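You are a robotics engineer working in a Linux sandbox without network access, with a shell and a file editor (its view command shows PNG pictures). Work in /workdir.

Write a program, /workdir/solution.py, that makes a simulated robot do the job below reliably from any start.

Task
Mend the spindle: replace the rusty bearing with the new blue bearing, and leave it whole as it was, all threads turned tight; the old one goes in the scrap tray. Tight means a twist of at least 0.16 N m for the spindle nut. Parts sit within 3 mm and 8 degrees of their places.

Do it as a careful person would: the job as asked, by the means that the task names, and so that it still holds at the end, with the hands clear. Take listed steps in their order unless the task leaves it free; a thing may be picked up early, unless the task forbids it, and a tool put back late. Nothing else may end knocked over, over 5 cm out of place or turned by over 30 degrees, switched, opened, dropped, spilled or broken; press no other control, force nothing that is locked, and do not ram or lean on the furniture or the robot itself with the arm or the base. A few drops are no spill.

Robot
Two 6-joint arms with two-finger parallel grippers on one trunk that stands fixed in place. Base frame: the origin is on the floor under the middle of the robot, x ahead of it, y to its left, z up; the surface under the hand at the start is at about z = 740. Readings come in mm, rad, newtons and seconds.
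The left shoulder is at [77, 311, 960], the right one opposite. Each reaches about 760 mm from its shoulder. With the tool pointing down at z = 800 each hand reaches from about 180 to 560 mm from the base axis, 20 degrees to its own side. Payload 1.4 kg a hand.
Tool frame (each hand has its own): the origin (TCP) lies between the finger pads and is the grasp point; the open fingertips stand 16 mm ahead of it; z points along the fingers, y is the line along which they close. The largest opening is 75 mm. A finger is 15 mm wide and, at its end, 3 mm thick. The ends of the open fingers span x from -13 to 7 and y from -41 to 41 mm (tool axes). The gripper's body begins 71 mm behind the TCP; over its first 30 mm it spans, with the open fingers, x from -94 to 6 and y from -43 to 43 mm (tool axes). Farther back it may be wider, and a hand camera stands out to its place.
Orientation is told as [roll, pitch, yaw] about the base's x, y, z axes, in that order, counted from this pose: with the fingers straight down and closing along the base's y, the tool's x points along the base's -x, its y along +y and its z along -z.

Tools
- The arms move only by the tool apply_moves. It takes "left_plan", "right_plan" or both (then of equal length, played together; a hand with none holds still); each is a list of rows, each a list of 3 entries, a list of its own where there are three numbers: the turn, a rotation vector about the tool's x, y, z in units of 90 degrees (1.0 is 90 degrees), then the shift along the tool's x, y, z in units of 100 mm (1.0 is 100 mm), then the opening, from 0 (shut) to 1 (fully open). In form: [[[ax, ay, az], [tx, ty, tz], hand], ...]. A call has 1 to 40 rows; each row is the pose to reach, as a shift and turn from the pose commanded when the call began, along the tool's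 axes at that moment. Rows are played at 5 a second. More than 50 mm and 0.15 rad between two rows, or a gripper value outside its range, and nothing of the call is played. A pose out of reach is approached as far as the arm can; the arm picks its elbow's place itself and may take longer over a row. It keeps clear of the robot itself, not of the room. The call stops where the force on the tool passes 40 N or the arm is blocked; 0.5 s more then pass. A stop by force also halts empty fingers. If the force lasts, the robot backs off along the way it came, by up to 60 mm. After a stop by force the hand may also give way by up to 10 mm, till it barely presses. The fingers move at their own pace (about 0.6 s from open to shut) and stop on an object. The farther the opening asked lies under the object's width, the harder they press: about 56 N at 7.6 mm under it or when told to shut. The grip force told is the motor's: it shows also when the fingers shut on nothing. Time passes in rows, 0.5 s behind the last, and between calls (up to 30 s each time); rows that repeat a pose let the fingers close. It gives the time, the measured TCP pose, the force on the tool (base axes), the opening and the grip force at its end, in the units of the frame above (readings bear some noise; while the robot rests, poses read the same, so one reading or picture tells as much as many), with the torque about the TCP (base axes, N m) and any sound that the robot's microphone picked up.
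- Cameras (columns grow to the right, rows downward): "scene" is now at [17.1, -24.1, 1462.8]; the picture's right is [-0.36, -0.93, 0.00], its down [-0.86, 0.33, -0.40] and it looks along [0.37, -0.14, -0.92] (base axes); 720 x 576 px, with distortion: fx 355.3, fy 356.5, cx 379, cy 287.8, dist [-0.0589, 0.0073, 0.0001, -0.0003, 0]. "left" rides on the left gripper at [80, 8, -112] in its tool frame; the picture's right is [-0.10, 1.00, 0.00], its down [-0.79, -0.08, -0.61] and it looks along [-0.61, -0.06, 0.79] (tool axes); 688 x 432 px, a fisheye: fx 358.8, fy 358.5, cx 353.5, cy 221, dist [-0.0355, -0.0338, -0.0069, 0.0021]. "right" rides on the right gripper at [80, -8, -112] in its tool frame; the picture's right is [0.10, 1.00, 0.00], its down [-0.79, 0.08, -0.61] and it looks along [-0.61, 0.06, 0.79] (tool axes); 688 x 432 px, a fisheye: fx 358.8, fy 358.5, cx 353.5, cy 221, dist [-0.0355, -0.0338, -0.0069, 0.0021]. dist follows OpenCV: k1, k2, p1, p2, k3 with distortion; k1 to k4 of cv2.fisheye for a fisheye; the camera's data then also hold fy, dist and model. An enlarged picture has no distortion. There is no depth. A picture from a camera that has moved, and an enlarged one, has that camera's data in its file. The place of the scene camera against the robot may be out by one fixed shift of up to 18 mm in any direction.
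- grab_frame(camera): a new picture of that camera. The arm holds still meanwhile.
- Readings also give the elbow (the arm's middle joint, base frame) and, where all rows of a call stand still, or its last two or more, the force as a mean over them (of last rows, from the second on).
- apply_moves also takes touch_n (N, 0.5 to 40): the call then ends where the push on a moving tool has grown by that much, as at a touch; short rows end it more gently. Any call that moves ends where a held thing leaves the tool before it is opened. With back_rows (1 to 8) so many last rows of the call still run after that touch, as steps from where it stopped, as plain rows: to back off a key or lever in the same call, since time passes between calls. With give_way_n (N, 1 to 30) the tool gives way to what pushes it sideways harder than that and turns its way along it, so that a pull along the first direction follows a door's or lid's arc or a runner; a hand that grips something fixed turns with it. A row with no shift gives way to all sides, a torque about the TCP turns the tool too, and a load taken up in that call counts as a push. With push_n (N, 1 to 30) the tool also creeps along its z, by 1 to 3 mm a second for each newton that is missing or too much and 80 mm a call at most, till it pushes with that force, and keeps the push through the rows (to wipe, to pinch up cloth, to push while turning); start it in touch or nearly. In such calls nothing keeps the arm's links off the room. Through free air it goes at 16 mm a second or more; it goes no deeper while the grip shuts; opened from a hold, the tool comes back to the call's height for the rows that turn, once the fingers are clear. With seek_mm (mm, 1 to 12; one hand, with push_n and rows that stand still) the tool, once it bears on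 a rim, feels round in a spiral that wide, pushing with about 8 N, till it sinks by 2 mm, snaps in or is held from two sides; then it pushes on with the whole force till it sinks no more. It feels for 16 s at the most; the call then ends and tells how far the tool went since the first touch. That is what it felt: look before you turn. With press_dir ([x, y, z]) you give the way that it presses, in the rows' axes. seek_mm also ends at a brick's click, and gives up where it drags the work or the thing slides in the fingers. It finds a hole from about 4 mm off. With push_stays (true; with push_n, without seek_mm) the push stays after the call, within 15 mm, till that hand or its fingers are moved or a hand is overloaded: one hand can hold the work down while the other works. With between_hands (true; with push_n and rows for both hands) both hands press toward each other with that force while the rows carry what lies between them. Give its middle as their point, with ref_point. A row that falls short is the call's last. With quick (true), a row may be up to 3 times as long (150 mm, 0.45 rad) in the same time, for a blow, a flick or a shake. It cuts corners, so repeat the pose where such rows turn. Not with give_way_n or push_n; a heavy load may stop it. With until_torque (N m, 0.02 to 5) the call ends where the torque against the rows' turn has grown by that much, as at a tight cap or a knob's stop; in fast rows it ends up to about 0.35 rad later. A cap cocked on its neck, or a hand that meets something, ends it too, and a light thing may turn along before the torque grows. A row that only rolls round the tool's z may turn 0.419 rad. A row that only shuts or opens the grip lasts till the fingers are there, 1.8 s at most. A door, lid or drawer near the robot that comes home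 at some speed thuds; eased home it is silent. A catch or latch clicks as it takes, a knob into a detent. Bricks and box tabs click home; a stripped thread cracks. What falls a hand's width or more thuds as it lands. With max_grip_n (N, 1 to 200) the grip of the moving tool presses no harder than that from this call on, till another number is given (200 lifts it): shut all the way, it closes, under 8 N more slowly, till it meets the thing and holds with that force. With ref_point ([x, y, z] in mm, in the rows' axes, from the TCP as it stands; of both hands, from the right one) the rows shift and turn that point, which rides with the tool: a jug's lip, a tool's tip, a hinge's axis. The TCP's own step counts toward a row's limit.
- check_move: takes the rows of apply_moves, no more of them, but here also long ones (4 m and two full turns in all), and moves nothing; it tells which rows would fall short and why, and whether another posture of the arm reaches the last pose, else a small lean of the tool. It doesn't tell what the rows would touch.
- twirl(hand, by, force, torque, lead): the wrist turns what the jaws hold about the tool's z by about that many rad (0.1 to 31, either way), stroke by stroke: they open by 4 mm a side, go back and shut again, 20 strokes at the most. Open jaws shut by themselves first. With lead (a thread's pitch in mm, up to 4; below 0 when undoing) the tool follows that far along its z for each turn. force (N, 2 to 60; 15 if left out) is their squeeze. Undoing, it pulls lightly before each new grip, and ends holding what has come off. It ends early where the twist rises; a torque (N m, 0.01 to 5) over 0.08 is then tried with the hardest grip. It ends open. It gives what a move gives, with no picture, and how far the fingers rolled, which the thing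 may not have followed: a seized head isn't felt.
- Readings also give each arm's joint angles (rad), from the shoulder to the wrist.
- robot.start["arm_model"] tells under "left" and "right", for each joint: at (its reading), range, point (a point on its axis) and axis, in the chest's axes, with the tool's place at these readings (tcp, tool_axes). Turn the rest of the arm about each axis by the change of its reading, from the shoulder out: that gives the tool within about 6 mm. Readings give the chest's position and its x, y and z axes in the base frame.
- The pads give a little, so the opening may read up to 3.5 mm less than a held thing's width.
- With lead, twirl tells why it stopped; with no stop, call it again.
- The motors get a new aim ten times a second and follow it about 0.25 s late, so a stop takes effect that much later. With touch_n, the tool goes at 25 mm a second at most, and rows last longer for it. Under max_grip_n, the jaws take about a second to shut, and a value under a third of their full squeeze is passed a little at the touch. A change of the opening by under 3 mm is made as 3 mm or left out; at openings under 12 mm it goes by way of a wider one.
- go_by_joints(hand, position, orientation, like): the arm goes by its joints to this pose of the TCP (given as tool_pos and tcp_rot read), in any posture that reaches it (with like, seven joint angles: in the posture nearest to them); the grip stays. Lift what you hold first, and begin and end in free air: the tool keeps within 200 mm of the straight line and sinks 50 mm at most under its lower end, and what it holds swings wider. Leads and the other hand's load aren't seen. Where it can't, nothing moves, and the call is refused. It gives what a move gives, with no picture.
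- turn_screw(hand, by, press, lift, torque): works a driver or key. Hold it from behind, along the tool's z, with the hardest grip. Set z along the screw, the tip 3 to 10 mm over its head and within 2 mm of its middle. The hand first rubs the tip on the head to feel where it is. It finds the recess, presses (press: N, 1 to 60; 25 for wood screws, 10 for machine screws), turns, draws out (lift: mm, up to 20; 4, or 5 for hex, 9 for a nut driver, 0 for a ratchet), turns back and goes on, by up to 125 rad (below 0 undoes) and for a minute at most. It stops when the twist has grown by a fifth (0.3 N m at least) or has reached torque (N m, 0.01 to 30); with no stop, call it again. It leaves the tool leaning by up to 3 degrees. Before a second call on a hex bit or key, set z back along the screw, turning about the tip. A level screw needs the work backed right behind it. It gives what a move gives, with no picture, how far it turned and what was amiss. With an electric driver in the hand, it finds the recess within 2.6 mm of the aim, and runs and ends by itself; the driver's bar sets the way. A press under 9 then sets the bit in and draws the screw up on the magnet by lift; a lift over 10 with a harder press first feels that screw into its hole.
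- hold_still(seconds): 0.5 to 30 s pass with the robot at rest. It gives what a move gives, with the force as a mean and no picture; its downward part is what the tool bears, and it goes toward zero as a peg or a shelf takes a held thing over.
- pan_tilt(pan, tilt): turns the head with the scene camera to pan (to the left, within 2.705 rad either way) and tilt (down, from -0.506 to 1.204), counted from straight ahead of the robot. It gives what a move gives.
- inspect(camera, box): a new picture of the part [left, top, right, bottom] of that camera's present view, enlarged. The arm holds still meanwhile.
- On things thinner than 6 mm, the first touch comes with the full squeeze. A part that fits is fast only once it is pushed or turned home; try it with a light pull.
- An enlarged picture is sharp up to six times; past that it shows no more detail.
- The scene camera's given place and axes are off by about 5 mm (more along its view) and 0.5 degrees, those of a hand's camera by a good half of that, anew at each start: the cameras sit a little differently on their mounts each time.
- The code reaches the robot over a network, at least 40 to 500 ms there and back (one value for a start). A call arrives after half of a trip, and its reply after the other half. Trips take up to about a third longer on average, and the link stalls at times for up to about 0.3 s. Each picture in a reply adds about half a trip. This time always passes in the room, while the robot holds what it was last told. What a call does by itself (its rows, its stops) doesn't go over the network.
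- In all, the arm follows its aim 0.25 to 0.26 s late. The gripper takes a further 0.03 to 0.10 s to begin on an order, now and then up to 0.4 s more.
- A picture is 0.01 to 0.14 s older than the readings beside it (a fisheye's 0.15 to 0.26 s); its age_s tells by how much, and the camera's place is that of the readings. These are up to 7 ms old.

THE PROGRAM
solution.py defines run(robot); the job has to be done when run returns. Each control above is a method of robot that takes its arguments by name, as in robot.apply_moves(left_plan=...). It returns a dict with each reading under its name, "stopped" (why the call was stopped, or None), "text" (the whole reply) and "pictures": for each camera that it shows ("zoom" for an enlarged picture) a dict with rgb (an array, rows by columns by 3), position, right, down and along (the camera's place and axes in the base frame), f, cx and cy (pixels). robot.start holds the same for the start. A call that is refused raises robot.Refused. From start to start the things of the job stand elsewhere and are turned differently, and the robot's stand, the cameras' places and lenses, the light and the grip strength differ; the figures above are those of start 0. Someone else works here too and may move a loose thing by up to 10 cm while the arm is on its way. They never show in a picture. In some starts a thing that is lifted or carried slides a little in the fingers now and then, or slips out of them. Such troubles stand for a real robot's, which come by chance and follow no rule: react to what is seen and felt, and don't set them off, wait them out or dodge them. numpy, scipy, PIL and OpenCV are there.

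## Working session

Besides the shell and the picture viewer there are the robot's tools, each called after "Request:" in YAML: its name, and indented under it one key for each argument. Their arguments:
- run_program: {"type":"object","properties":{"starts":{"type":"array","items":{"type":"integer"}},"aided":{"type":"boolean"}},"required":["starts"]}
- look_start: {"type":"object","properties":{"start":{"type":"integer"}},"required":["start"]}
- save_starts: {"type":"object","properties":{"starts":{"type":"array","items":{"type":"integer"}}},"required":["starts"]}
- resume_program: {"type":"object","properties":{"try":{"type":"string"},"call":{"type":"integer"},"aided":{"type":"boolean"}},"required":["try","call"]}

Start 0 reads:
clock: 0.0
left_tool_pos: [261.3, 462.5, 1022.7]
left_tcp_rot: [0.017, 0.0, 0.003]
left_force: [0.1, -1.2, -0.5]
left_wrist_torque: [-0.01, 0.0, -0.02]
left_gripper_width: 74.9
left_grip_force: 0.0
left_joint angles: [-0.576, 0.089, 0.0, 1.566, 1.48, 1.587, -0.572]
left_elbow: [96.1, 324.1, 1223.1]
right_tool_pos: [296.4, -152.6, 1023.4]
right_tcp_rot: [0.009, 0.004, 0.003]
right_force: [0.1, -0.8, 0.7]
right_wrist_torque: [-0.02, -0.03, 0.0]
right_gripper_width: 74.9
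right_grip_force: 0.0
right_joint angles: [0.48, 0.183, 0.0, 1.452, 1.506, 1.562, 0.476]
right_elbow: [121.0, -268.0, 1220.2]
chest position: [-0.0, -0.1, 960.0]
chest axes: [[1.0, 0.0004, 0.0], [-0.0004, 1.0, 0.0], [0.0, 0.0, 1.0]]
head pan, tilt: [-0.365, 1.159]
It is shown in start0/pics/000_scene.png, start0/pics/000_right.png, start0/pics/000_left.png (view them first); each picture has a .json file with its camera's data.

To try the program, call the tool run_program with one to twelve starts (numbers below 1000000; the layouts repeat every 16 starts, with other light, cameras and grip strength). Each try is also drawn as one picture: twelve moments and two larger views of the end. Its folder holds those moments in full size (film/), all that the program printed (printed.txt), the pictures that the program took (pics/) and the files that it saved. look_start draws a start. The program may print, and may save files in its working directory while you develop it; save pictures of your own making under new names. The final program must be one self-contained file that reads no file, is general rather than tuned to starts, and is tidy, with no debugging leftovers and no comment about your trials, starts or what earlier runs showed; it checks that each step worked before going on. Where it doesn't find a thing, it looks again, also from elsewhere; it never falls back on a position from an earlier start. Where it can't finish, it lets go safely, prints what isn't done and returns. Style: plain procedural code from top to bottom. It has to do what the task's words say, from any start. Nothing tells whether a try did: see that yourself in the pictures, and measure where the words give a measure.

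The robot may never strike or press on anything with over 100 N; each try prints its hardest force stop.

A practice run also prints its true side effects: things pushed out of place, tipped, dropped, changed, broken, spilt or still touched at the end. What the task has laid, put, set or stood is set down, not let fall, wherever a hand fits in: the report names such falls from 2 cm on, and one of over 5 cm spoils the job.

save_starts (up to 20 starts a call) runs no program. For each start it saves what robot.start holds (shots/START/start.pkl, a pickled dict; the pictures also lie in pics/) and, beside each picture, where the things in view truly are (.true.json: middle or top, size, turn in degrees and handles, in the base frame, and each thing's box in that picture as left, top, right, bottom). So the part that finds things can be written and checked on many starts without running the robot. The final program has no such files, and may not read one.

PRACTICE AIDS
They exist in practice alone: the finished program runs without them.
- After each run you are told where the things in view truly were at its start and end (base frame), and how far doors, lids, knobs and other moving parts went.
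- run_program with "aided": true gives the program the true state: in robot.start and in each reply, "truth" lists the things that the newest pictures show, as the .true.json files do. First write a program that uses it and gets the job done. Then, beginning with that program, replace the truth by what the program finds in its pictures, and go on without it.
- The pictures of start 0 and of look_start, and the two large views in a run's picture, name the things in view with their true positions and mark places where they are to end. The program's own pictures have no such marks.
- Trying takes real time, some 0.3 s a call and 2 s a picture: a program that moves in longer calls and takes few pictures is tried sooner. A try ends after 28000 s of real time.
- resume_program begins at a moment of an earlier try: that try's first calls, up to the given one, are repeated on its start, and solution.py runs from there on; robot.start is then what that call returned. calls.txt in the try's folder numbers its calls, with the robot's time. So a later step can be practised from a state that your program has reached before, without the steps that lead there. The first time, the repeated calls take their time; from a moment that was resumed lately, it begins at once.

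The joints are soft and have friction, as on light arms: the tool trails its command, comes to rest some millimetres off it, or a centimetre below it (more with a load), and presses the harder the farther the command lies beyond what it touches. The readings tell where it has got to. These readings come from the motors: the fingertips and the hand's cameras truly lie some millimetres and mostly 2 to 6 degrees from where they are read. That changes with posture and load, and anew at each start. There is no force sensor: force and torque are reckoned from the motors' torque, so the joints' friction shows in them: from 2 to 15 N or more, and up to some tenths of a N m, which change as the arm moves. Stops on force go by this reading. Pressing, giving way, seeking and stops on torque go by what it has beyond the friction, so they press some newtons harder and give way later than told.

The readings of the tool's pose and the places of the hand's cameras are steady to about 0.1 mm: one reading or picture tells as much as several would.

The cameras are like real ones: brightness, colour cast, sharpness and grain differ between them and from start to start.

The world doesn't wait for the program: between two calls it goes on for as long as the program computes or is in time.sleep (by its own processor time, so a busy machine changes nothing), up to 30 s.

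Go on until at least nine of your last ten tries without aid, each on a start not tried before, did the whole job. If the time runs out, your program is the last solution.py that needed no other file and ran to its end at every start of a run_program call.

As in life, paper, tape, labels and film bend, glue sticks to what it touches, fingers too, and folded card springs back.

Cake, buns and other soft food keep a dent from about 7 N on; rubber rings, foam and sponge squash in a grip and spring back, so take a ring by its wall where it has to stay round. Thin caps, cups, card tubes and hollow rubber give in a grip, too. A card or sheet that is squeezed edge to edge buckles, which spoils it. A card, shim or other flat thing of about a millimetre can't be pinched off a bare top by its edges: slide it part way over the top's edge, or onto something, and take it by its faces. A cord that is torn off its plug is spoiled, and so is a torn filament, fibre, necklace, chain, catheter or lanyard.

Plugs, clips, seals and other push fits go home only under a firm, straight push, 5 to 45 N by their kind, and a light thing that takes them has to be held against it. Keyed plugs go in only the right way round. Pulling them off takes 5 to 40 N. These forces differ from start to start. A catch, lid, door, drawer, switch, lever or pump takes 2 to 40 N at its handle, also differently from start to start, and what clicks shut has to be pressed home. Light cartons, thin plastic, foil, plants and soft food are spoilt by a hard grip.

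```bash
cd /workdir; ls -laR . | head -50; for f in start0/pics/*.json; do echo $f; cat $f; echo; done; nproc; free -g; python3 -c "import cv2, scipy, numpy, sys; print(cv2.__version__, scipy.__version__, numpy.__version__, sys.version)"
```

```text
.:
total 16
drwxr-xr-x  4 agent agent 4096 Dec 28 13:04 .
drwxr-xr-x 22 root  root  4096 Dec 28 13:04 ..
drwxr-xr-x  2 agent agent 4096 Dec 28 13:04 pics
drwxr-xr-x  3 agent agent 4096 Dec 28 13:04 start0

./pics:
total 8
drwxr-xr-x 2 agent agent 4096 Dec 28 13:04 .
drwxr-xr-x 4 agent agent 4096 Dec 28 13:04 ..

./start0:
total 12
drwxr-xr-x 3 agent agent 4096 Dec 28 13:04 .
drwxr-xr-x 4 agent agent 4096 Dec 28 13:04 ..
drwxr-xr-x 2 agent agent 4096 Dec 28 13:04 pics

./start0/pics:
total 1396
drwxr-xr-x 2 agent agent   4096 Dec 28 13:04 .
drwxr-xr-x 3 agent agent   4096 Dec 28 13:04 ..
-rw-r--r-- 1 agent agent    275 Jan  1  1970 000_left.json
-rw-r--r-- 1 agent agent 429944 Jan  1  1970 000_left.png
-rw-r--r-- 1 agent agent    275 Jan  1  1970 000_right.json
-rw-r--r-- 1 agent agent 396496 Jan  1  1970 000_right.png
-rw-r--r-- 1 agent agent    274 Jan  1  1970 000_scene.json
-rw-r--r-- 1 agent agent 579484 Jan  1  1970 000_scene.png
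start0/pics/000_left.json
{"position": [181.7, 467.5, 1134.6], "right": [0.0945, 0.9953, 0.0179], "down": [0.7881, -0.0858, 0.6095], "along": [0.6083, -0.0435, -0.7926], "f": 358.8, "cx": 353.5, "cy": 221.0, "fy": 358.5, "dist": [-0.0355, -0.0338, -0.0069, 0.0021], "model": "fisheye", "age_s": 0.181}
start0/pics/000_right.json
{"position": [216.8, -161.7, 1135.5], "right": [-0.1012, 0.9948, 0.0091], "down": [0.7894, 0.0746, 0.6093], "along": [0.6055, 0.0688, -0.7929], "f": 358.8, "cx": 353.5, "cy": 221.0, "fy": 358.5, "dist": [-0.0355, -0.0338, -0.0069, 0.0021], "model": "fisheye", "age_s": 0.219}
start0/pics/000_scene.json
{"position": [17.1, -24.1, 1462.8], "right": [-0.3568, -0.9342, 0.0], "down": [-0.8563, 0.327, -0.3998], "along": [0.3735, -0.1426, -0.9166], "f": 355.3, "cx": 379.0, "cy": 287.8, "fy": 356.5, "dist": [-0.0589, 0.0073, 0.0001, -0.0003, 0], "model": "radial", "age_s": 0.045}
2
               total        used        free      shared  buff/cache   available
Mem:               3           0           3           0           0           3
Swap:              0           0           0
4.12.0 1.16.1 2.3.5 3.13.15 (main, Aug  5 2026, 12:25:43) [GCC 15.3.0]
```

View /workdir/start0/pics/000_scene.png

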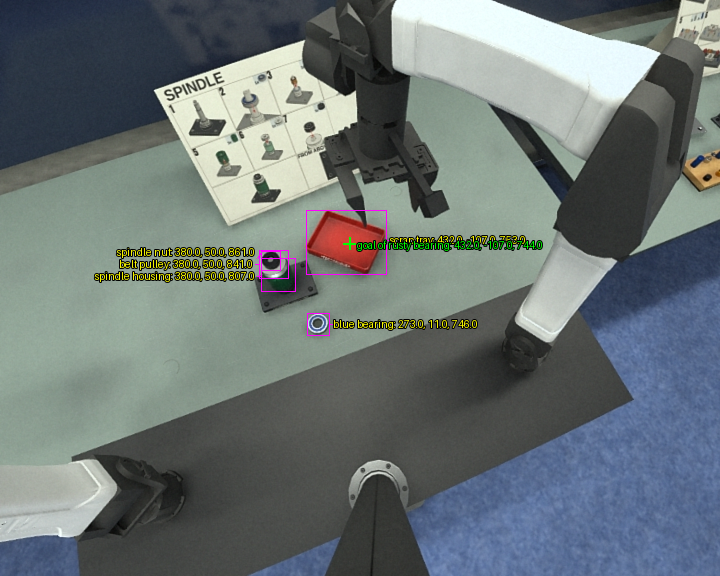

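View /workdir/start0/pics/000_right.png

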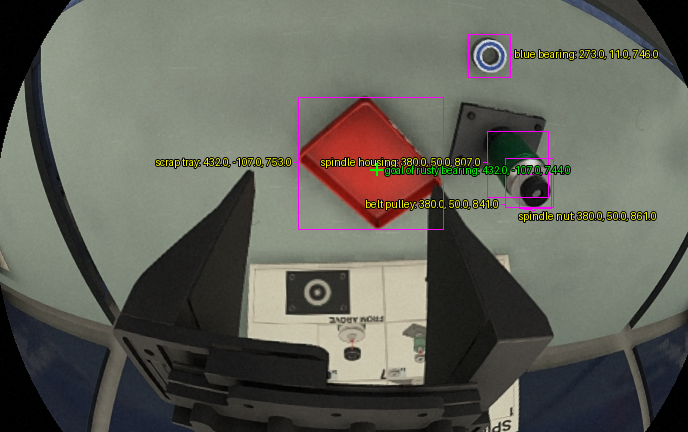

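View /workdir/start0/pics/000_left.png

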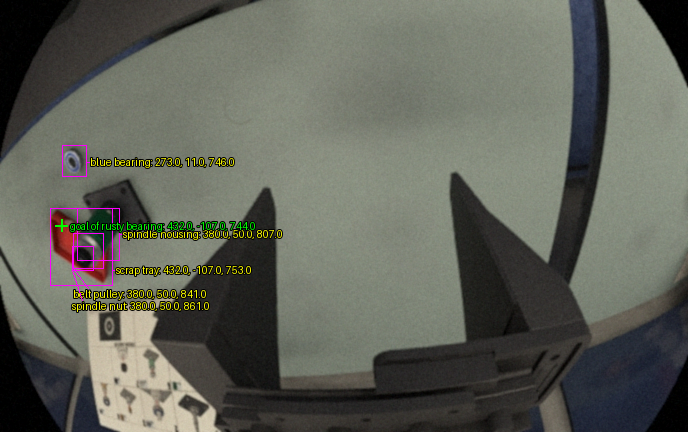

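Request:
save_starts:
  starts: [0,1,2,3,4,5,6,7,8,9,10,11,12,13,14,15]

```text
shots/0: start.pkl, pics/000_scene.true.json, pics/000_right.true.json, pics/000_left.true.json
shots/1: start.pkl, pics/000_scene.true.json, pics/000_right.true.json, pics/000_left.true.json
shots/2: start.pkl, pics/000_scene.true.json, pics/000_right.true.json, pics/000_left.true.json
shots/3: start.pkl, pics/000_scene.true.json, pics/000_right.true.json, pics/000_left.true.json
shots/4: start.pkl, pics/000_scene.true.json, pics/000_right.true.json, pics/000_left.true.json
shots/5: start.pkl, pics/000_scene.true.json, pics/000_right.true.json, pics/000_left.true.json
shots/6: start.pkl, pics/000_scene.true.json, pics/000_right.true.json, pics/000_left.true.json
shots/7: start.pkl, pics/000_scene.true.json, pics/000_right.true.json, pics/000_left.true.json
shots/8: start.pkl, pics/000_scene.true.json, pics/000_right.true.json, pics/000_left.true.json
shots/9: start.pkl, pics/000_scene.true.json, pics/000_right.true.json, pics/000_left.true.json
shots/10: start.pkl, pics/000_scene.true.json, pics/000_right.true.json, pics/000_left.true.json
shots/11: start.pkl, pics/000_scene.true.json, pics/000_right.true.json, pics/000_left.true.json
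shots/12: start.pkl, pics/000_scene.true.json, pics/000_right.true.json, pics/000_left.true.json
shots/13: start.pkl, pics/000_scene.true.json, pics/000_right.true.json, pics/000_left.true.json
shots/14: start.pkl, pics/000_scene.true.json, pics/000_right.true.json, pics/000_left.true.json
shots/15: start.pkl, pics/000_scene.true.json, pics/000_right.true.json, pics/000_left.true.json
```

```bash
cd /workdir; ls -R shots | head -40; cat shots/0/pics/*true.json; python3 -c "
import pickle
d=pickle.load(open('shots/0/start.pkl','rb'))
for k,v in d.items():
    if k=='pictures':
        for c,p in v.items():
            print(c,{a:(b if a!='rgb' else b.shape) for a,b in p.items()})
    else: print(k,':',v)
"
```

```text
shots:
0
1
10
11
12
13
14
15
2
3
4
5
6
7
8
9

shots/0:
pics
start.pkl

shots/0/pics:
000_left.json
000_left.png
000_left.true.json
000_right.json
000_right.png
000_right.true.json
000_scene.json
000_scene.png
000_scene.true.json

shots/1:
pics
start.pkl

shots/1/pics:
000_left.json
000_left.png
{"time_s": 0.0, "things": [{"name": "blue bearing", "centre": [273.0, 11.0, 746.0], "size": [42.0, 42.0, 12.0], "yaw": 130.0, "tilt": 0, "foot_top_z": [740.0, 752.0], "box": [62, 145, 86, 176]}, {"name": "spindle housing", "centre": [380.0, 50.0, 807.0], "size": [54.0, 54.0, 55.0], "yaw": -90.0, "tilt": 0, "foot_top_z": [780.0, 835.0], "box": [77, 208, 119, 260]}, {"name": "belt pulley", "centre": [380.0, 50.0, 841.0], "size": [50.0, 50.0, 23.0], "yaw": -90.0, "tilt": 0, "foot_top_z": [830.0, 853.0], "box": [73, 233, 103, 268]}, {"name": "spindle nut", "centre": [380.0, 50.0, 861.0], "size": [32.0, 32.0, 14.0], "yaw": -90.0, "tilt": 0, "foot_top_z": [854.0, 868.0], "box": [72, 246, 93, 270]}, {"name": "scrap tray", "top": [432.0, -107.0, 744.0], "size": [144.0, 104.0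], "yaw": -133.0}, {"name": "scrap tray", "centre": [432.0, -107.0, 753.0], "size": [150.0, 110.0, 26.0], "yaw": -133.0, "tilt": 0, "foot_top_z": [740.0, 766.0], "box": [50, 208, 112, 285]}]}{"time_s": 0.0, "things": [{"name": "blue bearing", "centre": [273.0, 11.0, 746.0], "size": [42.0, 42.0, 12.0], "yaw": 130.0, "tilt": 0, "foot_top_z": [740.0, 752.0], "box": [468, 34, 510, 77]}, {"name": "spindle housing", "centre": [380.0, 50.0, 807.0], "size": [54.0, 54.0, 55.0], "yaw": -90.0, "tilt": 0, "foot_top_z": [780.0, 835.0], "box": [487, 131, 548, 197]}, {"name": "belt pulley", "centre": [380.0, 50.0, 841.0], "size": [50.0, 50.0, 23.0], "yaw": -90.0, "tilt": 0, "foot_top_z": [830.0, 853.0], "box": [505, 158, 553, 207]}, {"name": "spindle nut", "centre": [380.0, 50.0, 861.0], "size": [32.0, 32.0, 14.0], "yaw": -90.0, "tilt": 0, "foot_top_z": [854.0, 868.0], "box": [519, 174, 551, 208]}, {"name": "scrap tray", "top": [432.0, -107.0, 744.0], "size": [144.0, 104.0], "yaw": -133.0}, {"name": "scrap tray", "centre": [432.0, -107.0, 753.0], "size": [150.0, 110.0, 26.0], "yaw": -133.0, "tilt": 0, "foot_top_z": [740.0, 766.0], "box": [298, 97, 443, 229]}]}{"time_s": 0.0, "things": [{"name": "blue bearing", "centre": [273.0, 11.0, 746.0], "size": [42.0, 42.0, 12.0], "yaw": 130.0, "tilt": 0, "foot_top_z": [740.0, 752.0], "box": [307, 313, 329, 335]}, {"name": "spindle housing", "centre": [380.0, 50.0, 807.0], "size": [54.0, 54.0, 55.0], "yaw": -90.0, "tilt": 0, "foot_top_z": [780.0, 835.0], "box": [261, 258, 295, 291]}, {"name": "belt pulley", "centre": [380.0, 50.0, 841.0], "size": [50.0, 50.0, 23.0], "yaw": -90.0, "tilt": 0, "foot_top_z": [830.0, 853.0], "box": [259, 250, 288, 278]}, {"name": "spindle nut", "centre": [380.0, 50.0, 861.0], "size": [32.0, 32.0, 14.0], "yaw": -90.0, "tilt":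 0, "foot_top_z": [854.0, 868.0], "box": [261, 251, 280, 270]}, {"name": "scrap tray", "top": [432.0, -107.0, 744.0], "size": [144.0, 104.0], "yaw": -133.0}, {"name": "scrap tray", "centre": [432.0, -107.0, 753.0], "size": [150.0, 110.0, 26.0], "yaw": -133.0, "tilt": 0, "foot_top_z": [740.0, 766.0], "box": [306, 210, 386, 274]}]}stopped : None
text : clock: 0.0
left_tool_pos: [261.3, 462.5, 1022.7]
left_tcp_rot: [0.017, 0.0, 0.003]
left_force: [0.1, -1.2, -0.5]
left_wrist_torque: [-0.01, 0.0, -0.02]
left_gripper_width: 74.9
left_grip_force: 0.0
left_joint angles: [-0.576, 0.089, 0.0, 1.566, 1.48, 1.587, -0.572]
left_elbow: [96.1, 324.1, 1223.1]
right_tool_pos: [296.4, -152.6, 1023.4]
right_tcp_rot: [0.009, 0.004, 0.003]
right_force: [0.1, -0.8, 0.7]
right_wrist_torque: [-0.02, -0.03, 0.0]
right_gripper_width: 74.9
right_grip_force: 0.0
right_joint angles: [0.48, 0.183, 0.0, 1.452, 1.506, 1.562, 0.476]
right_elbow: [121.0, -268.0, 1220.2]
chest position: [-0.0, -0.1, 960.0]
chest axes: [[1.0, 0.0004, 0.0], [-0.0004, 1.0, 0.0], [0.0, 0.0, 1.0]]
head pan, tilt: [-0.365, 1.159]
clock : 0.0
left_tool_pos : [261.3, 462.5, 1022.7]
left_tcp_rot : [0.017, 0.0, 0.003]
left_force : [0.1, -1.2, -0.5]
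left_wrist_torque : [-0.01, 0.0, -0.02]
left_gripper_width : 74.9
left_grip_force : 0.0
left_joint angles : [-0.576, 0.089, 0.0, 1.566, 1.48, 1.587, -0.572]
left_elbow : [96.1, 324.1, 1223.1]
right_tool_pos : [296.4, -152.6, 1023.4]
right_tcp_rot : [0.009, 0.004, 0.003]
right_force : [0.1, -0.8, 0.7]
right_wrist_torque : [-0.02, -0.03, 0.0]
right_gripper_width : 74.9
right_grip_force : 0.0
right_joint angles : [0.48, 0.183, 0.0, 1.452, 1.506, 1.562, 0.476]
right_elbow : [121.0, -268.0, 1220.2]
chest position : [-0.0, -0.1, 960.0]
chest axes : [[1.0, 0.0004, 0.0], [-0.0004, 1.0, 0.0], [0.0, 0.0, 1.0]]
head pan, tilt : [-0.365, 1.159]
scene {'position': array([  17.1,  -24.1, 1462.8]), 'right': array([-0.3568, -0.9342,  0.    ]), 'down': array([-0.8563,  0.327 , -0.3998]), 'along': array([ 0.3735, -0.1426, -0.9166]), 'f': 355.3, 'cx': 379.0, 'cy': 287.8, 'fy': 356.5, 'dist': array([-0.0589,  0.0073,  0.0001, -0.0003,  0.    ]), 'model': 'radial', 'age_s': 0.045, 'rgb': (576, 720, 3)}
right {'position': array([ 216.8, -161.7, 1135.5]), 'right': array([-0.1012,  0.9948,  0.0091]), 'down': array([0.7894, 0.0746, 0.6093]), 'along': array([ 0.6055,  0.0688, -0.7929]), 'f': 358.8, 'cx': 353.5, 'cy': 221.0, 'fy': 358.5, 'dist': array([-0.0355, -0.0338, -0.0069,  0.0021]), 'model': 'fisheye', 'age_s': 0.219, 'rgb': (432, 688, 3)}
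left {'position': array([ 181.7,  467.5, 1134.6]), 'right': array([0.0945, 0.9953, 0.0179]), 'down': array([ 0.7881, -0.0858,  0.6095]), 'along': array([ 0.6083, -0.0435, -0.7926]), 'f': 358.8, 'cx': 353.5, 'cy': 221.0, 'fy': 358.5, 'dist': array([-0.0355, -0.0338, -0.0069,  0.0021]), 'model': 'fisheye', 'age_s': 0.181, 'rgb': (432, 688, 3)}
arm_model : {'left': {'at': [-0.57613, 0.08831, 0.00017, 1.56469, 1.47934, 1.58563, -0.57299], 'range': [[-2.58309, 3.01942], [-1.53589, 2.05949], [0.0, 0.0], [0.03491, 3.05433], [-1.53589, 1.53589], [0.03491, 3.10669], [-2.05949, 2.05949]], 'point': [[60.0, 300.0, -40.9], [76.8, 310.9, 0.0], [76.8, 310.9, 0.0], [96.3, 323.6, 263.0], [305.2, 459.3, 302.6], [338.9, 481.2, 229.0], [305.8, 460.3, 193.3]], 'axis': [[0.0, 0.0, -1.0], [-0.5447, 0.8386, 0.0], [0.0, 0.0, 0.0], [-0.5447, 0.8386, 0.0], [-0.5447, 0.8386, 0.0], [0.8386, 0.5447, 0.0091], [0.0005, -0.0174, 0.9999]], 'slides': [False, False, False, False, False, False, False], 'tcp': [261.7, 462.4, 62.4], 'tool_axes': [[-1.0, -0.0032, 0.0004], [-0.0032, 0.9998, 0.0174], [-0.0005, 0.0174, -0.9999]]}, 'right': {'at': [0.47962, 0.18361, 0.0, 1.45211, 1.50552, 1.56172, 0.47595], 'range': [[-2.58309, 3.01942], [-1.53589, 2.05949], [0.0, 0.0], [0.03491, 3.05433], [-1.53589, 1.53589], [0.03491, 3.10669], [-2.05949, 2.05949]], 'point': [[60.0, -300.0, -40.9], [77.7, -290.7, 0.0], [77.7, -290.7, 0.0], [120.5, -268.5, 259.6], [340.8, -153.9, 303.5], [375.9, -135.7, 229.6], [340.8, -153.6, 194.2]], 'axis': [[0.0, 0.0, 1.0], [-0.4614, 0.8872, 0.0], [0.0, 0.0, 0.0], [-0.4614, 0.8872, 0.0], [-0.4614, 0.8872, 0.0], [-0.8872, -0.4614, -0.0004], [-0.0038, 0.0082, -1.0]], 'slides': [False, False, False, False, False, False, False], 'tcp': [296.3, -152.7, 63.4], 'tool_axes': [[-1.0, -0.0037, 0.0038],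 [-0.0037, 1.0, 0.0082], [-0.0038, 0.0082, -1.0]]}}
```

```bash
cd /workdir; cat > /tmp/s.py <<'E'
import pickle, json, numpy as np
from PIL import Image
ims=[]
for s in range(16):
    d=pickle.load(open(f'shots/{s}/start.pkl','rb'))
    T={}
    for c in ['scene','left','right']:
        for t in json.load(open(f'shots/{s}/pics/000_{c}.true.json'))['things']:
            if 'centre' in t: T[t['name']]=t
    print(s, d['left_tool_pos'], d['right_tool_pos'], d['head pan, tilt'], d['chest position'], d['chest axes'][0])
    for n,t in T.items(): print('    ',n,t['centre'],t['size'],t['yaw'],t['foot_top_z'])
    ims.append(d['pictures']['scene']['rgb'])
for k in range(4):
    a=np.vstack([np.hstack(ims[4*k:4*k+2]),np.hstack(ims[4*k+2:4*k+4])])
    Image.fromarray(a).save(f'/tmp/m{k}.png')
E
python3 /tmp/s.py
```

```text
0 [261.3, 462.5, 1022.7] [296.4, -152.6, 1023.4] [-0.365, 1.159] [-0.0, -0.1, 960.0] [1.0, 0.0004, 0.0]
     blue bearing [273.0, 11.0, 746.0] [42.0, 42.0, 12.0] 130.0 [740.0, 752.0]
     spindle housing [380.0, 50.0, 807.0] [54.0, 54.0, 55.0] -90.0 [780.0, 835.0]
     belt pulley [380.0, 50.0, 841.0] [50.0, 50.0, 23.0] -90.0 [830.0, 853.0]
     spindle nut [380.0, 50.0, 861.0] [32.0, 32.0, 14.0] -90.0 [854.0, 868.0]
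     scrap tray [432.0, -107.0, 753.0] [150.0, 110.0, 26.0] -133.0 [740.0, 766.0]
1 [308.2, 248.3, 1023.4] [397.2, -299.9, 884.0] [0.016, 1.019] [0.1, -0.1, 959.9] [1.0, 0.0, 0.0]
     blue bearing [526.0, 247.0, 746.0] [42.0, 42.0, 12.0] 56.0 [740.0, 752.0]
     spindle housing [430.0, 200.0, 807.0] [54.0, 54.0, 55.0] -90.0 [780.0, 835.0]
     belt pulley [430.0, 200.0, 841.0] [50.0, 50.0, 23.0] -90.0 [830.0, 853.0]
     spindle nut [430.0, 200.0, 861.0] [32.0, 32.0, 14.0] -90.0 [854.0, 868.0]
     scrap tray [510.0, -100.0, 753.0] [150.0, 110.0, 26.0] -90.0 [740.0, 766.0]
2 [302.5, 310.1, 1023.6] [398.4, -298.8, 883.7] [0.367, 1.0] [-0.1, 0.0, 960.1] [1.0, 0.0, 0.0]
     blue bearing [427.0, 198.0, 746.0] [42.0, 42.0, 12.0] 139.0 [740.0, 752.0]
     spindle housing [530.0, 200.0, 807.0] [54.0, 54.0, 55.0] -90.0 [780.0, 835.0]
     belt pulley [530.0, 200.0, 841.0] [50.0, 50.0, 23.0] -90.0 [830.0, 853.0]
     spindle nut [530.0, 200.0, 861.0] [32.0, 32.0, 14.0] -90.0 [854.0, 868.0]
     scrap tray [514.0, 55.0, 753.0] [150.0, 110.0, 26.0] 179.0 [740.0, 766.0]
3 [312.8, 285.8, 1024.5] [396.2, -301.5, 883.8] [0.501, 0.96] [-0.0, 0.0, 960.1] [1.0, 0.0, 0.0]
     blue bearing [386.0, 203.0, 746.0] [42.0, 42.0, 12.0] 63.0 [740.0, 752.0]
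     spindle housing [480.0, 250.0, 807.0] [54.0, 54.0, 55.0] -90.0 [780.0, 835.0]
     belt pulley [480.0, 250.0, 841.0] [50.0, 50.0, 23.0] -90.0 [830.0, 853.0]
     spindle nut [480.0, 250.0, 861.0] [32.0, 32.0, 14.0] -90.0 [854.0, 868.0]
     scrap tray [516.0, 45.0, 753.0] [150.0, 110.0, 26.0] -175.0 [740.0, 766.0]
4 [267.6, 452.0, 1021.4] [291.2, -162.5, 1024.0] [0.101, 1.044] [0.0, -0.0, 960.1] [1.0, 0.0004, 0.0]
     blue bearing [556.0, -224.0, 746.0] [42.0, 42.0, 12.0] 163.0 [740.0, 752.0]
     spindle housing [530.0, 100.0, 807.0] [54.0, 54.0, 55.0] -90.0 [780.0, 835.0]
     belt pulley [530.0, 100.0, 841.0] [50.0, 50.0, 23.0] -90.0 [830.0, 853.0]
     spindle nut [530.0, 100.0, 861.0] [32.0, 32.0, 14.0] -90.0 [854.0, 868.0]
     scrap tray [385.0, -54.0, 753.0] [150.0, 110.0, 26.0] -86.0 [740.0, 766.0]
5 [297.9, 150.2, 1024.5] [254.9, -101.0, 1023.6] [-0.134, 1.047] [0.1, 0.1, 960.1] [1.0, 0.0, 0.0]
     blue bearing [445.0, 32.0, 746.0] [42.0, 42.0, 12.0] 136.0 [740.0, 752.0]
     spindle housing [380.0, 100.0, 807.0] [54.0, 54.0, 55.0] -90.0 [780.0, 835.0]
     belt pulley [380.0, 100.0, 841.0] [50.0, 50.0, 23.0] -90.0 [830.0, 853.0]
     spindle nut [380.0, 100.0, 861.0] [32.0, 32.0, 14.0] -90.0 [854.0, 868.0]
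     scrap tray [460.0, -200.0, 753.0] [150.0, 110.0, 26.0] -90.0 [740.0, 766.0]
     spindle leaflet [642.0, 113.0, 873.0] [420.0, 193.0, 265.0] -80.0 [740.0, 1005.0]
6 [282.4, 180.0, 1024.1] [264.2, -65.6, 1023.5] [0.056, 1.065] [0.1, 0.2, 960.2] [1.0, 0.0, 0.0]
     blue bearing [349.0, 61.0, 746.0] [42.0, 42.0, 12.0] 143.0 [740.0, 752.0]
     spindle housing [430.0, 150.0, 807.0] [54.0, 54.0, 55.0] -90.0 [780.0, 835.0]
     belt pulley [430.0, 150.0, 841.0] [50.0, 50.0, 23.0] -90.0 [830.0, 853.0]
     spindle nut [430.0, 150.0, 861.0] [32.0, 32.0, 14.0] -90.0 [854.0, 868.0]
     scrap tray [422.0, -117.0, 753.0] [150.0, 110.0, 26.0] -13.0 [740.0, 766.0]
7 [221.1, 498.4, 1024.9] [262.0, -74.1, 1024.3] [0.265, 1.042] [0.2, 0.1, 960.1] [1.0, 0.0, 0.0]
     blue bearing [507.0, -89.0, 746.0] [42.0, 42.0, 12.0] -24.0 [740.0, 752.0]
     spindle housing [480.0, 200.0, 807.0] [54.0, 54.0, 55.0] -90.0 [780.0, 835.0]
     belt pulley [480.0, 200.0, 841.0] [50.0, 50.0, 23.0] -90.0 [830.0, 853.0]
     spindle nut [480.0, 200.0, 861.0] [32.0, 32.0, 14.0] -90.0 [854.0, 868.0]
     scrap tray [369.0, 81.0, 753.0] [150.0, 110.0, 26.0] 84.0 [740.0, 766.0]
8 [297.0, 261.8, 1023.5] [265.1, -69.2, 1023.0] [0.199, 1.044] [0.3, 0.0, 960.1] [1.0, 0.0, 0.0]
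     blue bearing [319.0, 76.0, 746.0] [42.0, 42.0, 12.0] 3.0 [740.0, 752.0]
     spindle housing [430.0, 150.0, 807.0] [54.0, 54.0, 55.0] -90.0 [780.0, 835.0]
     belt pulley [430.0, 150.0, 841.0] [50.0, 50.0, 23.0] -90.0 [830.0, 853.0]
     spindle nut [430.0, 150.0, 861.0] [32.0, 32.0, 14.0] -90.0 [854.0, 868.0]
     scrap tray [477.0, -2.0, 753.0] [150.0, 110.0, 26.0] 113.0 [740.0, 766.0]
9 [252.7, 477.4, 1021.3] [262.0, -73.5, 1024.1] [-0.225, 0.899] [-0.0, 0.0, 959.9] [1.0, 0.0, 0.0]
     blue bearing [604.0, -10.0, 746.0] [42.0, 42.0, 12.0] 144.0 [740.0, 752.0]
     spindle housing [530.0, 150.0, 807.0] [54.0, 54.0, 55.0] -90.0 [780.0, 835.0]
     belt pulley [530.0, 150.0, 841.0] [50.0, 50.0, 23.0] -90.0 [830.0, 853.0]
     spindle nut [530.0, 150.0, 861.0] [32.0, 32.0, 14.0] -90.0 [854.0, 868.0]
     scrap tray [452.0, -153.0, 753.0] [150.0, 110.0, 26.0] 62.0 [740.0, 766.0]
10 [285.4, 171.6, 1023.5] [396.7, -299.3, 883.8] [-0.007, 1.093] [-0.1, -0.1, 960.2] [1.0, 0.0, 0.0]
     blue bearing [307.0, 163.0, 746.0] [42.0, 42.0, 12.0] 75.0 [740.0, 752.0]
     spindle housing [430.0, 150.0, 807.0] [54.0, 54.0, 55.0] -90.0 [780.0, 835.0]
     belt pulley [430.0, 150.0, 841.0] [50.0, 50.0, 23.0] -90.0 [830.0, 853.0]
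     spindle nut [430.0, 150.0, 861.0] [32.0, 32.0, 14.0] -90.0 [854.0, 868.0]
     scrap tray [406.0, -132.0, 753.0] [150.0, 110.0, 26.0] -153.0 [740.0, 766.0]
11 [300.7, 289.0, 1023.4] [397.7, -299.8, 883.9] [0.496, 0.892] [-0.0, 0.0, 960.1] [1.0, 0.0, 0.0]
     blue bearing [429.0, -46.0, 746.0] [42.0, 42.0, 12.0] 80.0 [740.0, 752.0]
     spindle housing [530.0, 250.0, 807.0] [54.0, 54.0, 55.0] -90.0 [780.0, 835.0]
     belt pulley [530.0, 250.0, 841.0] [50.0, 50.0, 23.0] -90.0 [830.0, 853.0]
     spindle nut [530.0, 250.0, 861.0] [32.0, 32.0, 14.0] -90.0 [854.0, 868.0]
     scrap tray [449.0, 113.0, 753.0] [150.0, 110.0, 26.0] -169.0 [740.0, 766.0]
12 [215.8, 504.8, 1025.2] [397.0, -301.7, 883.8] [-0.159, 1.101] [-0.1, -0.1, 960.0] [1.0, 0.0, 0.0]
     blue bearing [509.0, -71.0, 746.0] [42.0, 42.0, 12.0] -77.0 [740.0, 752.0]
     spindle housing [480.0, 200.0, 807.0] [54.0, 54.0, 55.0] -90.0 [780.0, 835.0]
     belt pulley [480.0, 200.0, 841.0] [50.0, 50.0, 23.0] -90.0 [830.0, 853.0]
     spindle nut [480.0, 200.0, 861.0] [32.0, 32.0, 14.0] -90.0 [854.0, 868.0]
13 [251.3, 107.2, 1024.5] [248.8, -115.9, 1023.4] [-0.209, 1.077] [-0.1, -0.0, 960.1] [1.0, 0.0004, 0.0]
     blue bearing [317.0, -33.0, 746.0] [42.0, 42.0, 12.0] 10.0 [740.0, 752.0]
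     spindle housing [430.0, 50.0, 807.0] [54.0, 54.0, 55.0] -90.0 [780.0, 835.0]
     belt pulley [430.0, 50.0, 841.0] [50.0, 50.0, 23.0] -90.0 [830.0, 853.0]
     spindle nut [430.0, 50.0, 861.0] [32.0, 32.0, 14.0] -90.0 [854.0, 868.0]
     scrap tray [494.0, -81.0, 753.0] [150.0, 110.0, 26.0] -13.0 [740.0, 766.0]
14 [235.0, 493.1, 1022.3] [393.9, -299.5, 884.1] [-0.038, 0.862] [-0.2, 0.1, 960.0] [1.0, 0.0, 0.0]
     blue bearing [417.0, 10.0, 746.0] [42.0, 42.0, 12.0] 9.0 [740.0, 752.0]
     spindle housing [480.0, 200.0, 807.0] [54.0, 54.0, 55.0] -90.0 [780.0, 835.0]
     belt pulley [480.0, 200.0, 841.0] [50.0, 50.0, 23.0] -90.0 [830.0, 853.0]
     spindle nut [480.0, 200.0, 861.0] [32.0, 32.0, 14.0] -90.0 [854.0, 868.0]
     scrap tray [560.0, -100.0, 753.0] [150.0, 110.0, 26.0] -90.0 [740.0, 766.0]
15 [270.9, 450.9, 1021.1] [247.2, -113.5, 1024.6] [0.003, 1.051] [-0.0, -0.1, 959.9] [1.0, 0.0, 0.0]
     blue bearing [358.0, -95.0, 746.0] [42.0, 42.0, 12.0] -135.0 [740.0, 752.0]
     spindle housing [430.0, 100.0, 807.0] [54.0, 54.0, 55.0] -90.0 [780.0, 835.0]
     belt pulley [430.0, 100.0, 841.0] [50.0, 50.0, 23.0] -90.0 [830.0, 853.0]
     spindle nut [430.0, 100.0, 861.0] [32.0, 32.0, 14.0] -90.0 [854.0, 868.0]
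     scrap tray [510.0, -200.0, 753.0] [150.0, 110.0, 26.0] -90.0 [740.0, 766.0]
```

View /tmp/m0.png

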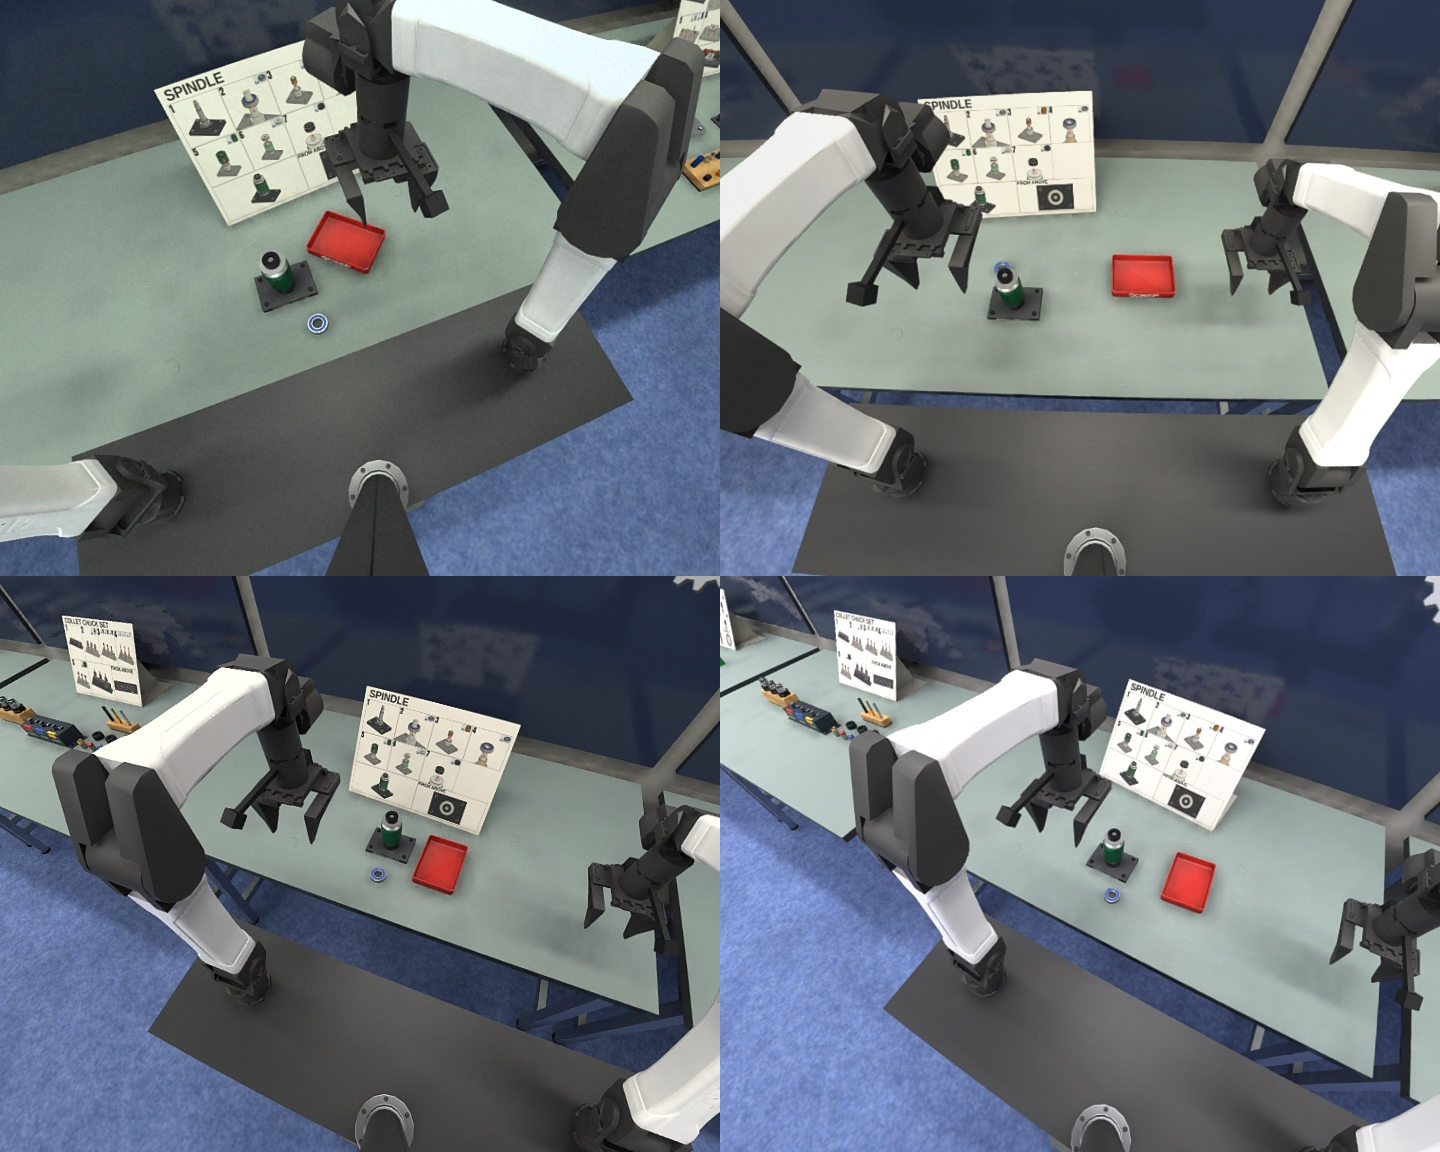

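View /tmp/m1.png

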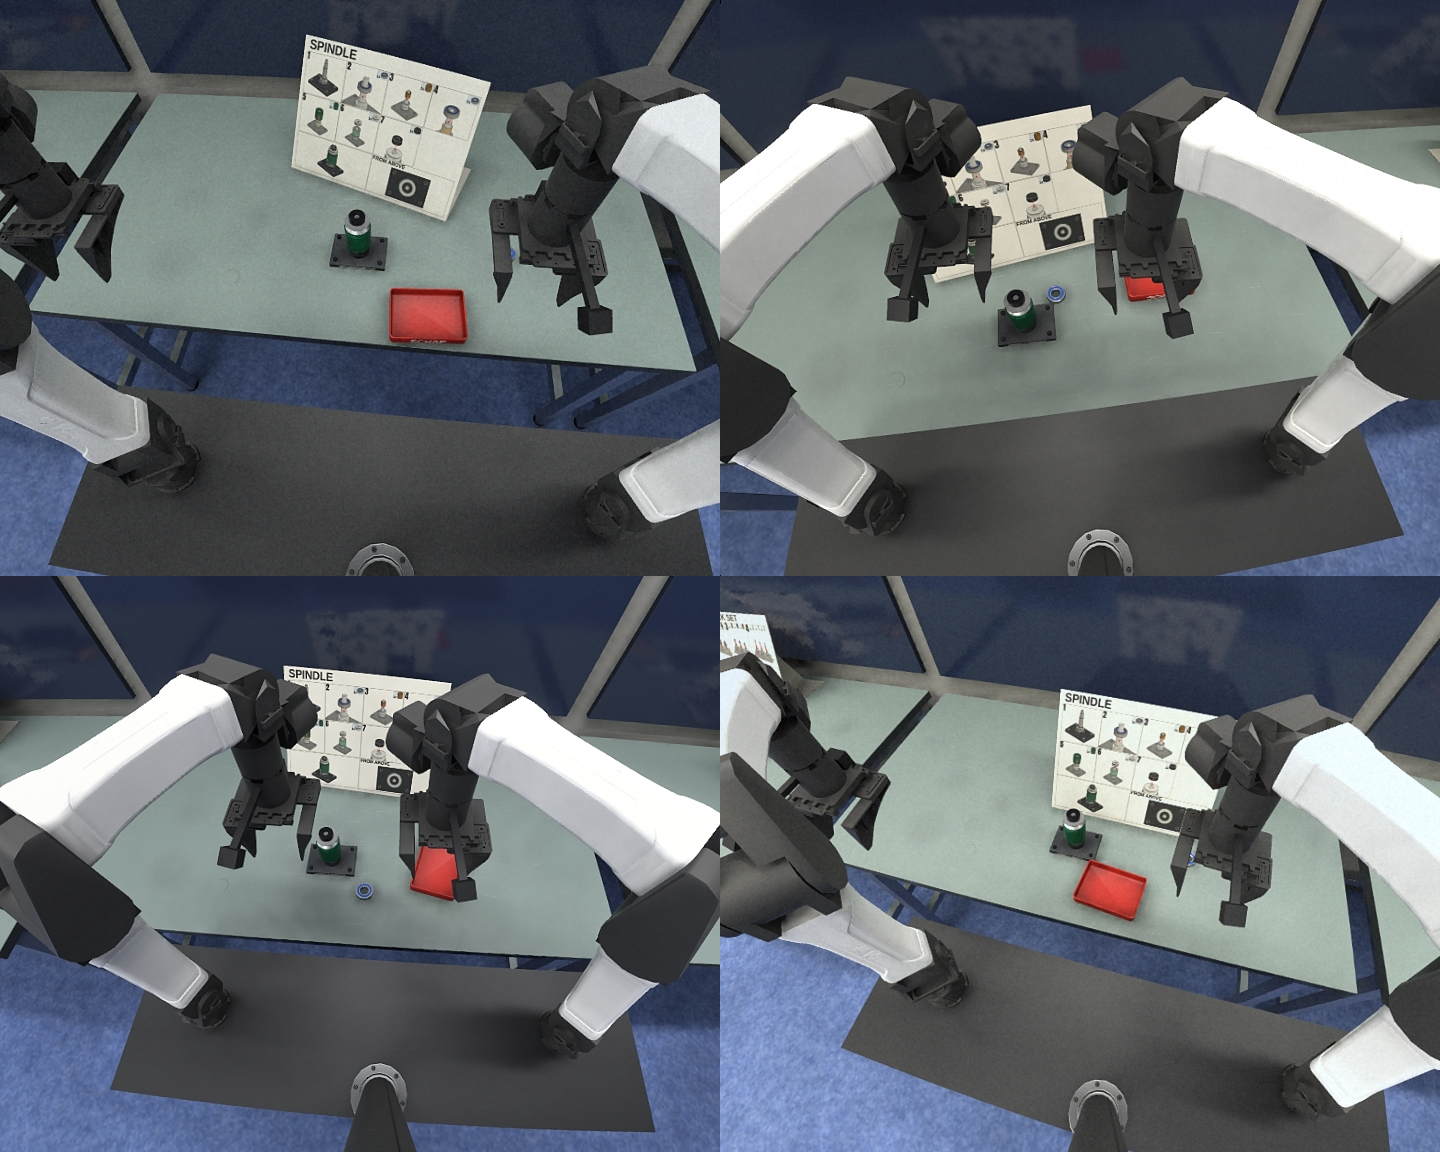

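```bash
cd /workdir; cat > solution.py <<'E'
from PIL import Image
def run(robot):
    def z(name, cam, box):
        r = robot.inspect(camera=cam, box=box)
        p = r['pictures']['zoom']
        print(name, r['text'], {k:v for k,v in p.items() if k!='rgb'}, p['rgb'].shape)
    z('a','scene',[280,25,500,225])
    z('b','scene',[295,45,395,125])
    z('c','scene',[385,60,495,150])
    z('d','scene',[290,95,390,185])
    z('e','scene',[360,120,470,220])
    z('f','scene',[315,195,405,285])
E
```

```text
(no output)
```

Request:
run_program:
  starts: [4]
  aided: true

```text
start 4: the program ran to its end; ended at 3 s after 6 calls; force stops 0; side effects: none; picture: runs/002_start4/film.png
truly, at the start (base frame, mm): blue bearing middle [556.0, -224.0, 746.0], turned 163.0 degrees; spindle housing middle [530.0, 100.0, 807.0], turned -90.0 degrees; belt pulley middle [530.0, 100.0, 841.0], turned -90.0 degrees; spindle nut middle [530.0, 100.0, 861.0], turned -90.0 degrees; scrap tray top [385.0, -54.0, 744.0], turned -86.0 degrees; scrap tray middle [385.0, -54.0, 753.0], turned -86.0 degrees
truly, at the end (base frame, mm): blue bearing middle [556.0, -224.0, 746.0], turned 163.0 degrees; spindle housing middle [530.0, 100.0, 807.0], turned -90.0 degrees; belt pulley middle [530.0, 100.0, 841.0], turned -90.0 degrees; spindle nut middle [530.0, 100.0, 861.0], turned -90.0 degrees; scrap tray top [385.0, -54.0, 744.0], turned -86.0 degrees; scrap tray middle [385.0, -54.0, 753.0], turned -86.0 degrees
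a 2.78 times; it has an f, cx and cy of its own {'position': array([  31.3,    7.9, 1471.2]), 'right': array([ 0.1016, -0.9948,  0.    ]), 'down': array([-0.8598, -0.0878, -0.5031]), 'along': array([ 0.5005,  0.0511, -0.8642]), 'f': 1090.4, 'cx': 327.8, 'cy': 753.0, 'age_s': 0.025} (579, 720, 3)
b 6.86 times; it has an f, cx and cy of its own {'position': array([  31.3,    7.9, 1471.2]), 'right': array([ 0.1016, -0.9948,  0.    ]), 'down': array([-0.8598, -0.0878, -0.5031]), 'along': array([ 0.5005,  0.0511, -0.8642]), 'f': 2690.8, 'cx': 599.4, 'cy': 1704.5, 'age_s': 0.025} (579, 720, 3)
c 6.12 times; it has an f, cx and cy of its own {'position': array([  31.3,    7.9, 1471.2]), 'right': array([ 0.1016, -0.9948,  0.    ]), 'down': array([-0.8598, -0.0878, -0.5031]), 'along': array([ 0.5005,  0.0511, -0.8642]), 'f': 2398.5, 'cx': -22.8, 'cy': 1425.4, 'age_s': 0.038} (579, 720, 3)
d 6.24 times; it has an f, cx and cy of its own {'position': array([  31.3,    7.9, 1471.2]), 'right': array([ 0.1016, -0.9948,  0.    ]), 'down': array([-0.8598, -0.0878, -0.5031]), 'along': array([ 0.5005,  0.0511, -0.8642]), 'f': 2446.4, 'cx': 607.3, 'cy': 1220.5, 'age_s': 0.038} (579, 720, 3)
e 5.67 times; it has an f, cx and cy of its own {'position': array([  31.3,    7.9, 1471.2]), 'right': array([ 0.1016, -0.9948,  0.    ]), 'down': array([-0.8598, -0.0878, -0.5031]), 'along': array([ 0.5005,  0.0511, -0.8642]), 'f': 2224.4, 'cx': 152.3, 'cy': 962.8, 'age_s': 0.021} (579, 720, 3)
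f 6.41 times; it has an f, cx and cy of its own {'position': array([  31.3,    7.9, 1471.2]), 'right': array([ 0.1016, -0.9948,  0.    ]), 'down': array([-0.8598, -0.0878, -0.5031]), 'along': array([ 0.5005,  0.0511, -0.8642]), 'f': 2514.1, 'cx': 482.4, 'cy': 596.3, 'age_s': 0.051} (579, 720, 3)
```

```bash
cd /workdir; ls -R runs/002_start4; cat runs/002_start4/calls.txt; cat > /tmp/mont.py <<'E'
import sys
from PIL import Image
import numpy as np
out=sys.argv[1]; cols=int(sys.argv[2]); fs=sys.argv[3:]
ims=[Image.open(f).convert('RGB') for f in fs]
w=max(i.width for i in ims); h=max(i.height for i in ims)
rows=(len(ims)+cols-1)//cols
M=Image.new('RGB',(w*cols,h*rows))
for k,i in enumerate(ims): M.paste(i,((k%cols)*w,(k//cols)*h))
if M.width>2000: M=M.resize((2000,int(M.height*2000/M.width)),Image.LANCZOS)
M.save(out)
E
python3 /tmp/mont.py /tmp/a.png 2 $(ls runs/002_start4/pics/*zoom*.png | tail -5 | head -4)
```

```text
runs/002_start4:
calls.txt
film
film.png
pics
printed.txt
solution.py

runs/002_start4/film:
00_0s.png
01_0s.png
02_0s.png
03_0s.png
04_0s.png
05_0s.png
06_3s.png
07_3s.png
08_3s.png
09_3s.png
10_3s.png
11_3s.png

runs/002_start4/pics:
000_left.json
000_left.png
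000_right.json
000_right.png
000_scene.json
000_scene.png
001_zoom.json
001_zoom.png
002_zoom.json
002_zoom.png
003_zoom.json
003_zoom.png
004_zoom.json
004_zoom.png
005_zoom.json
005_zoom.png
006_zoom.json
006_zoom.png
1 0.2 s inspect
2 0.7 s inspect
3 1.2 s inspect
4 1.7 s inspect
5 2.2 s inspect
6 2.8 s inspect
```

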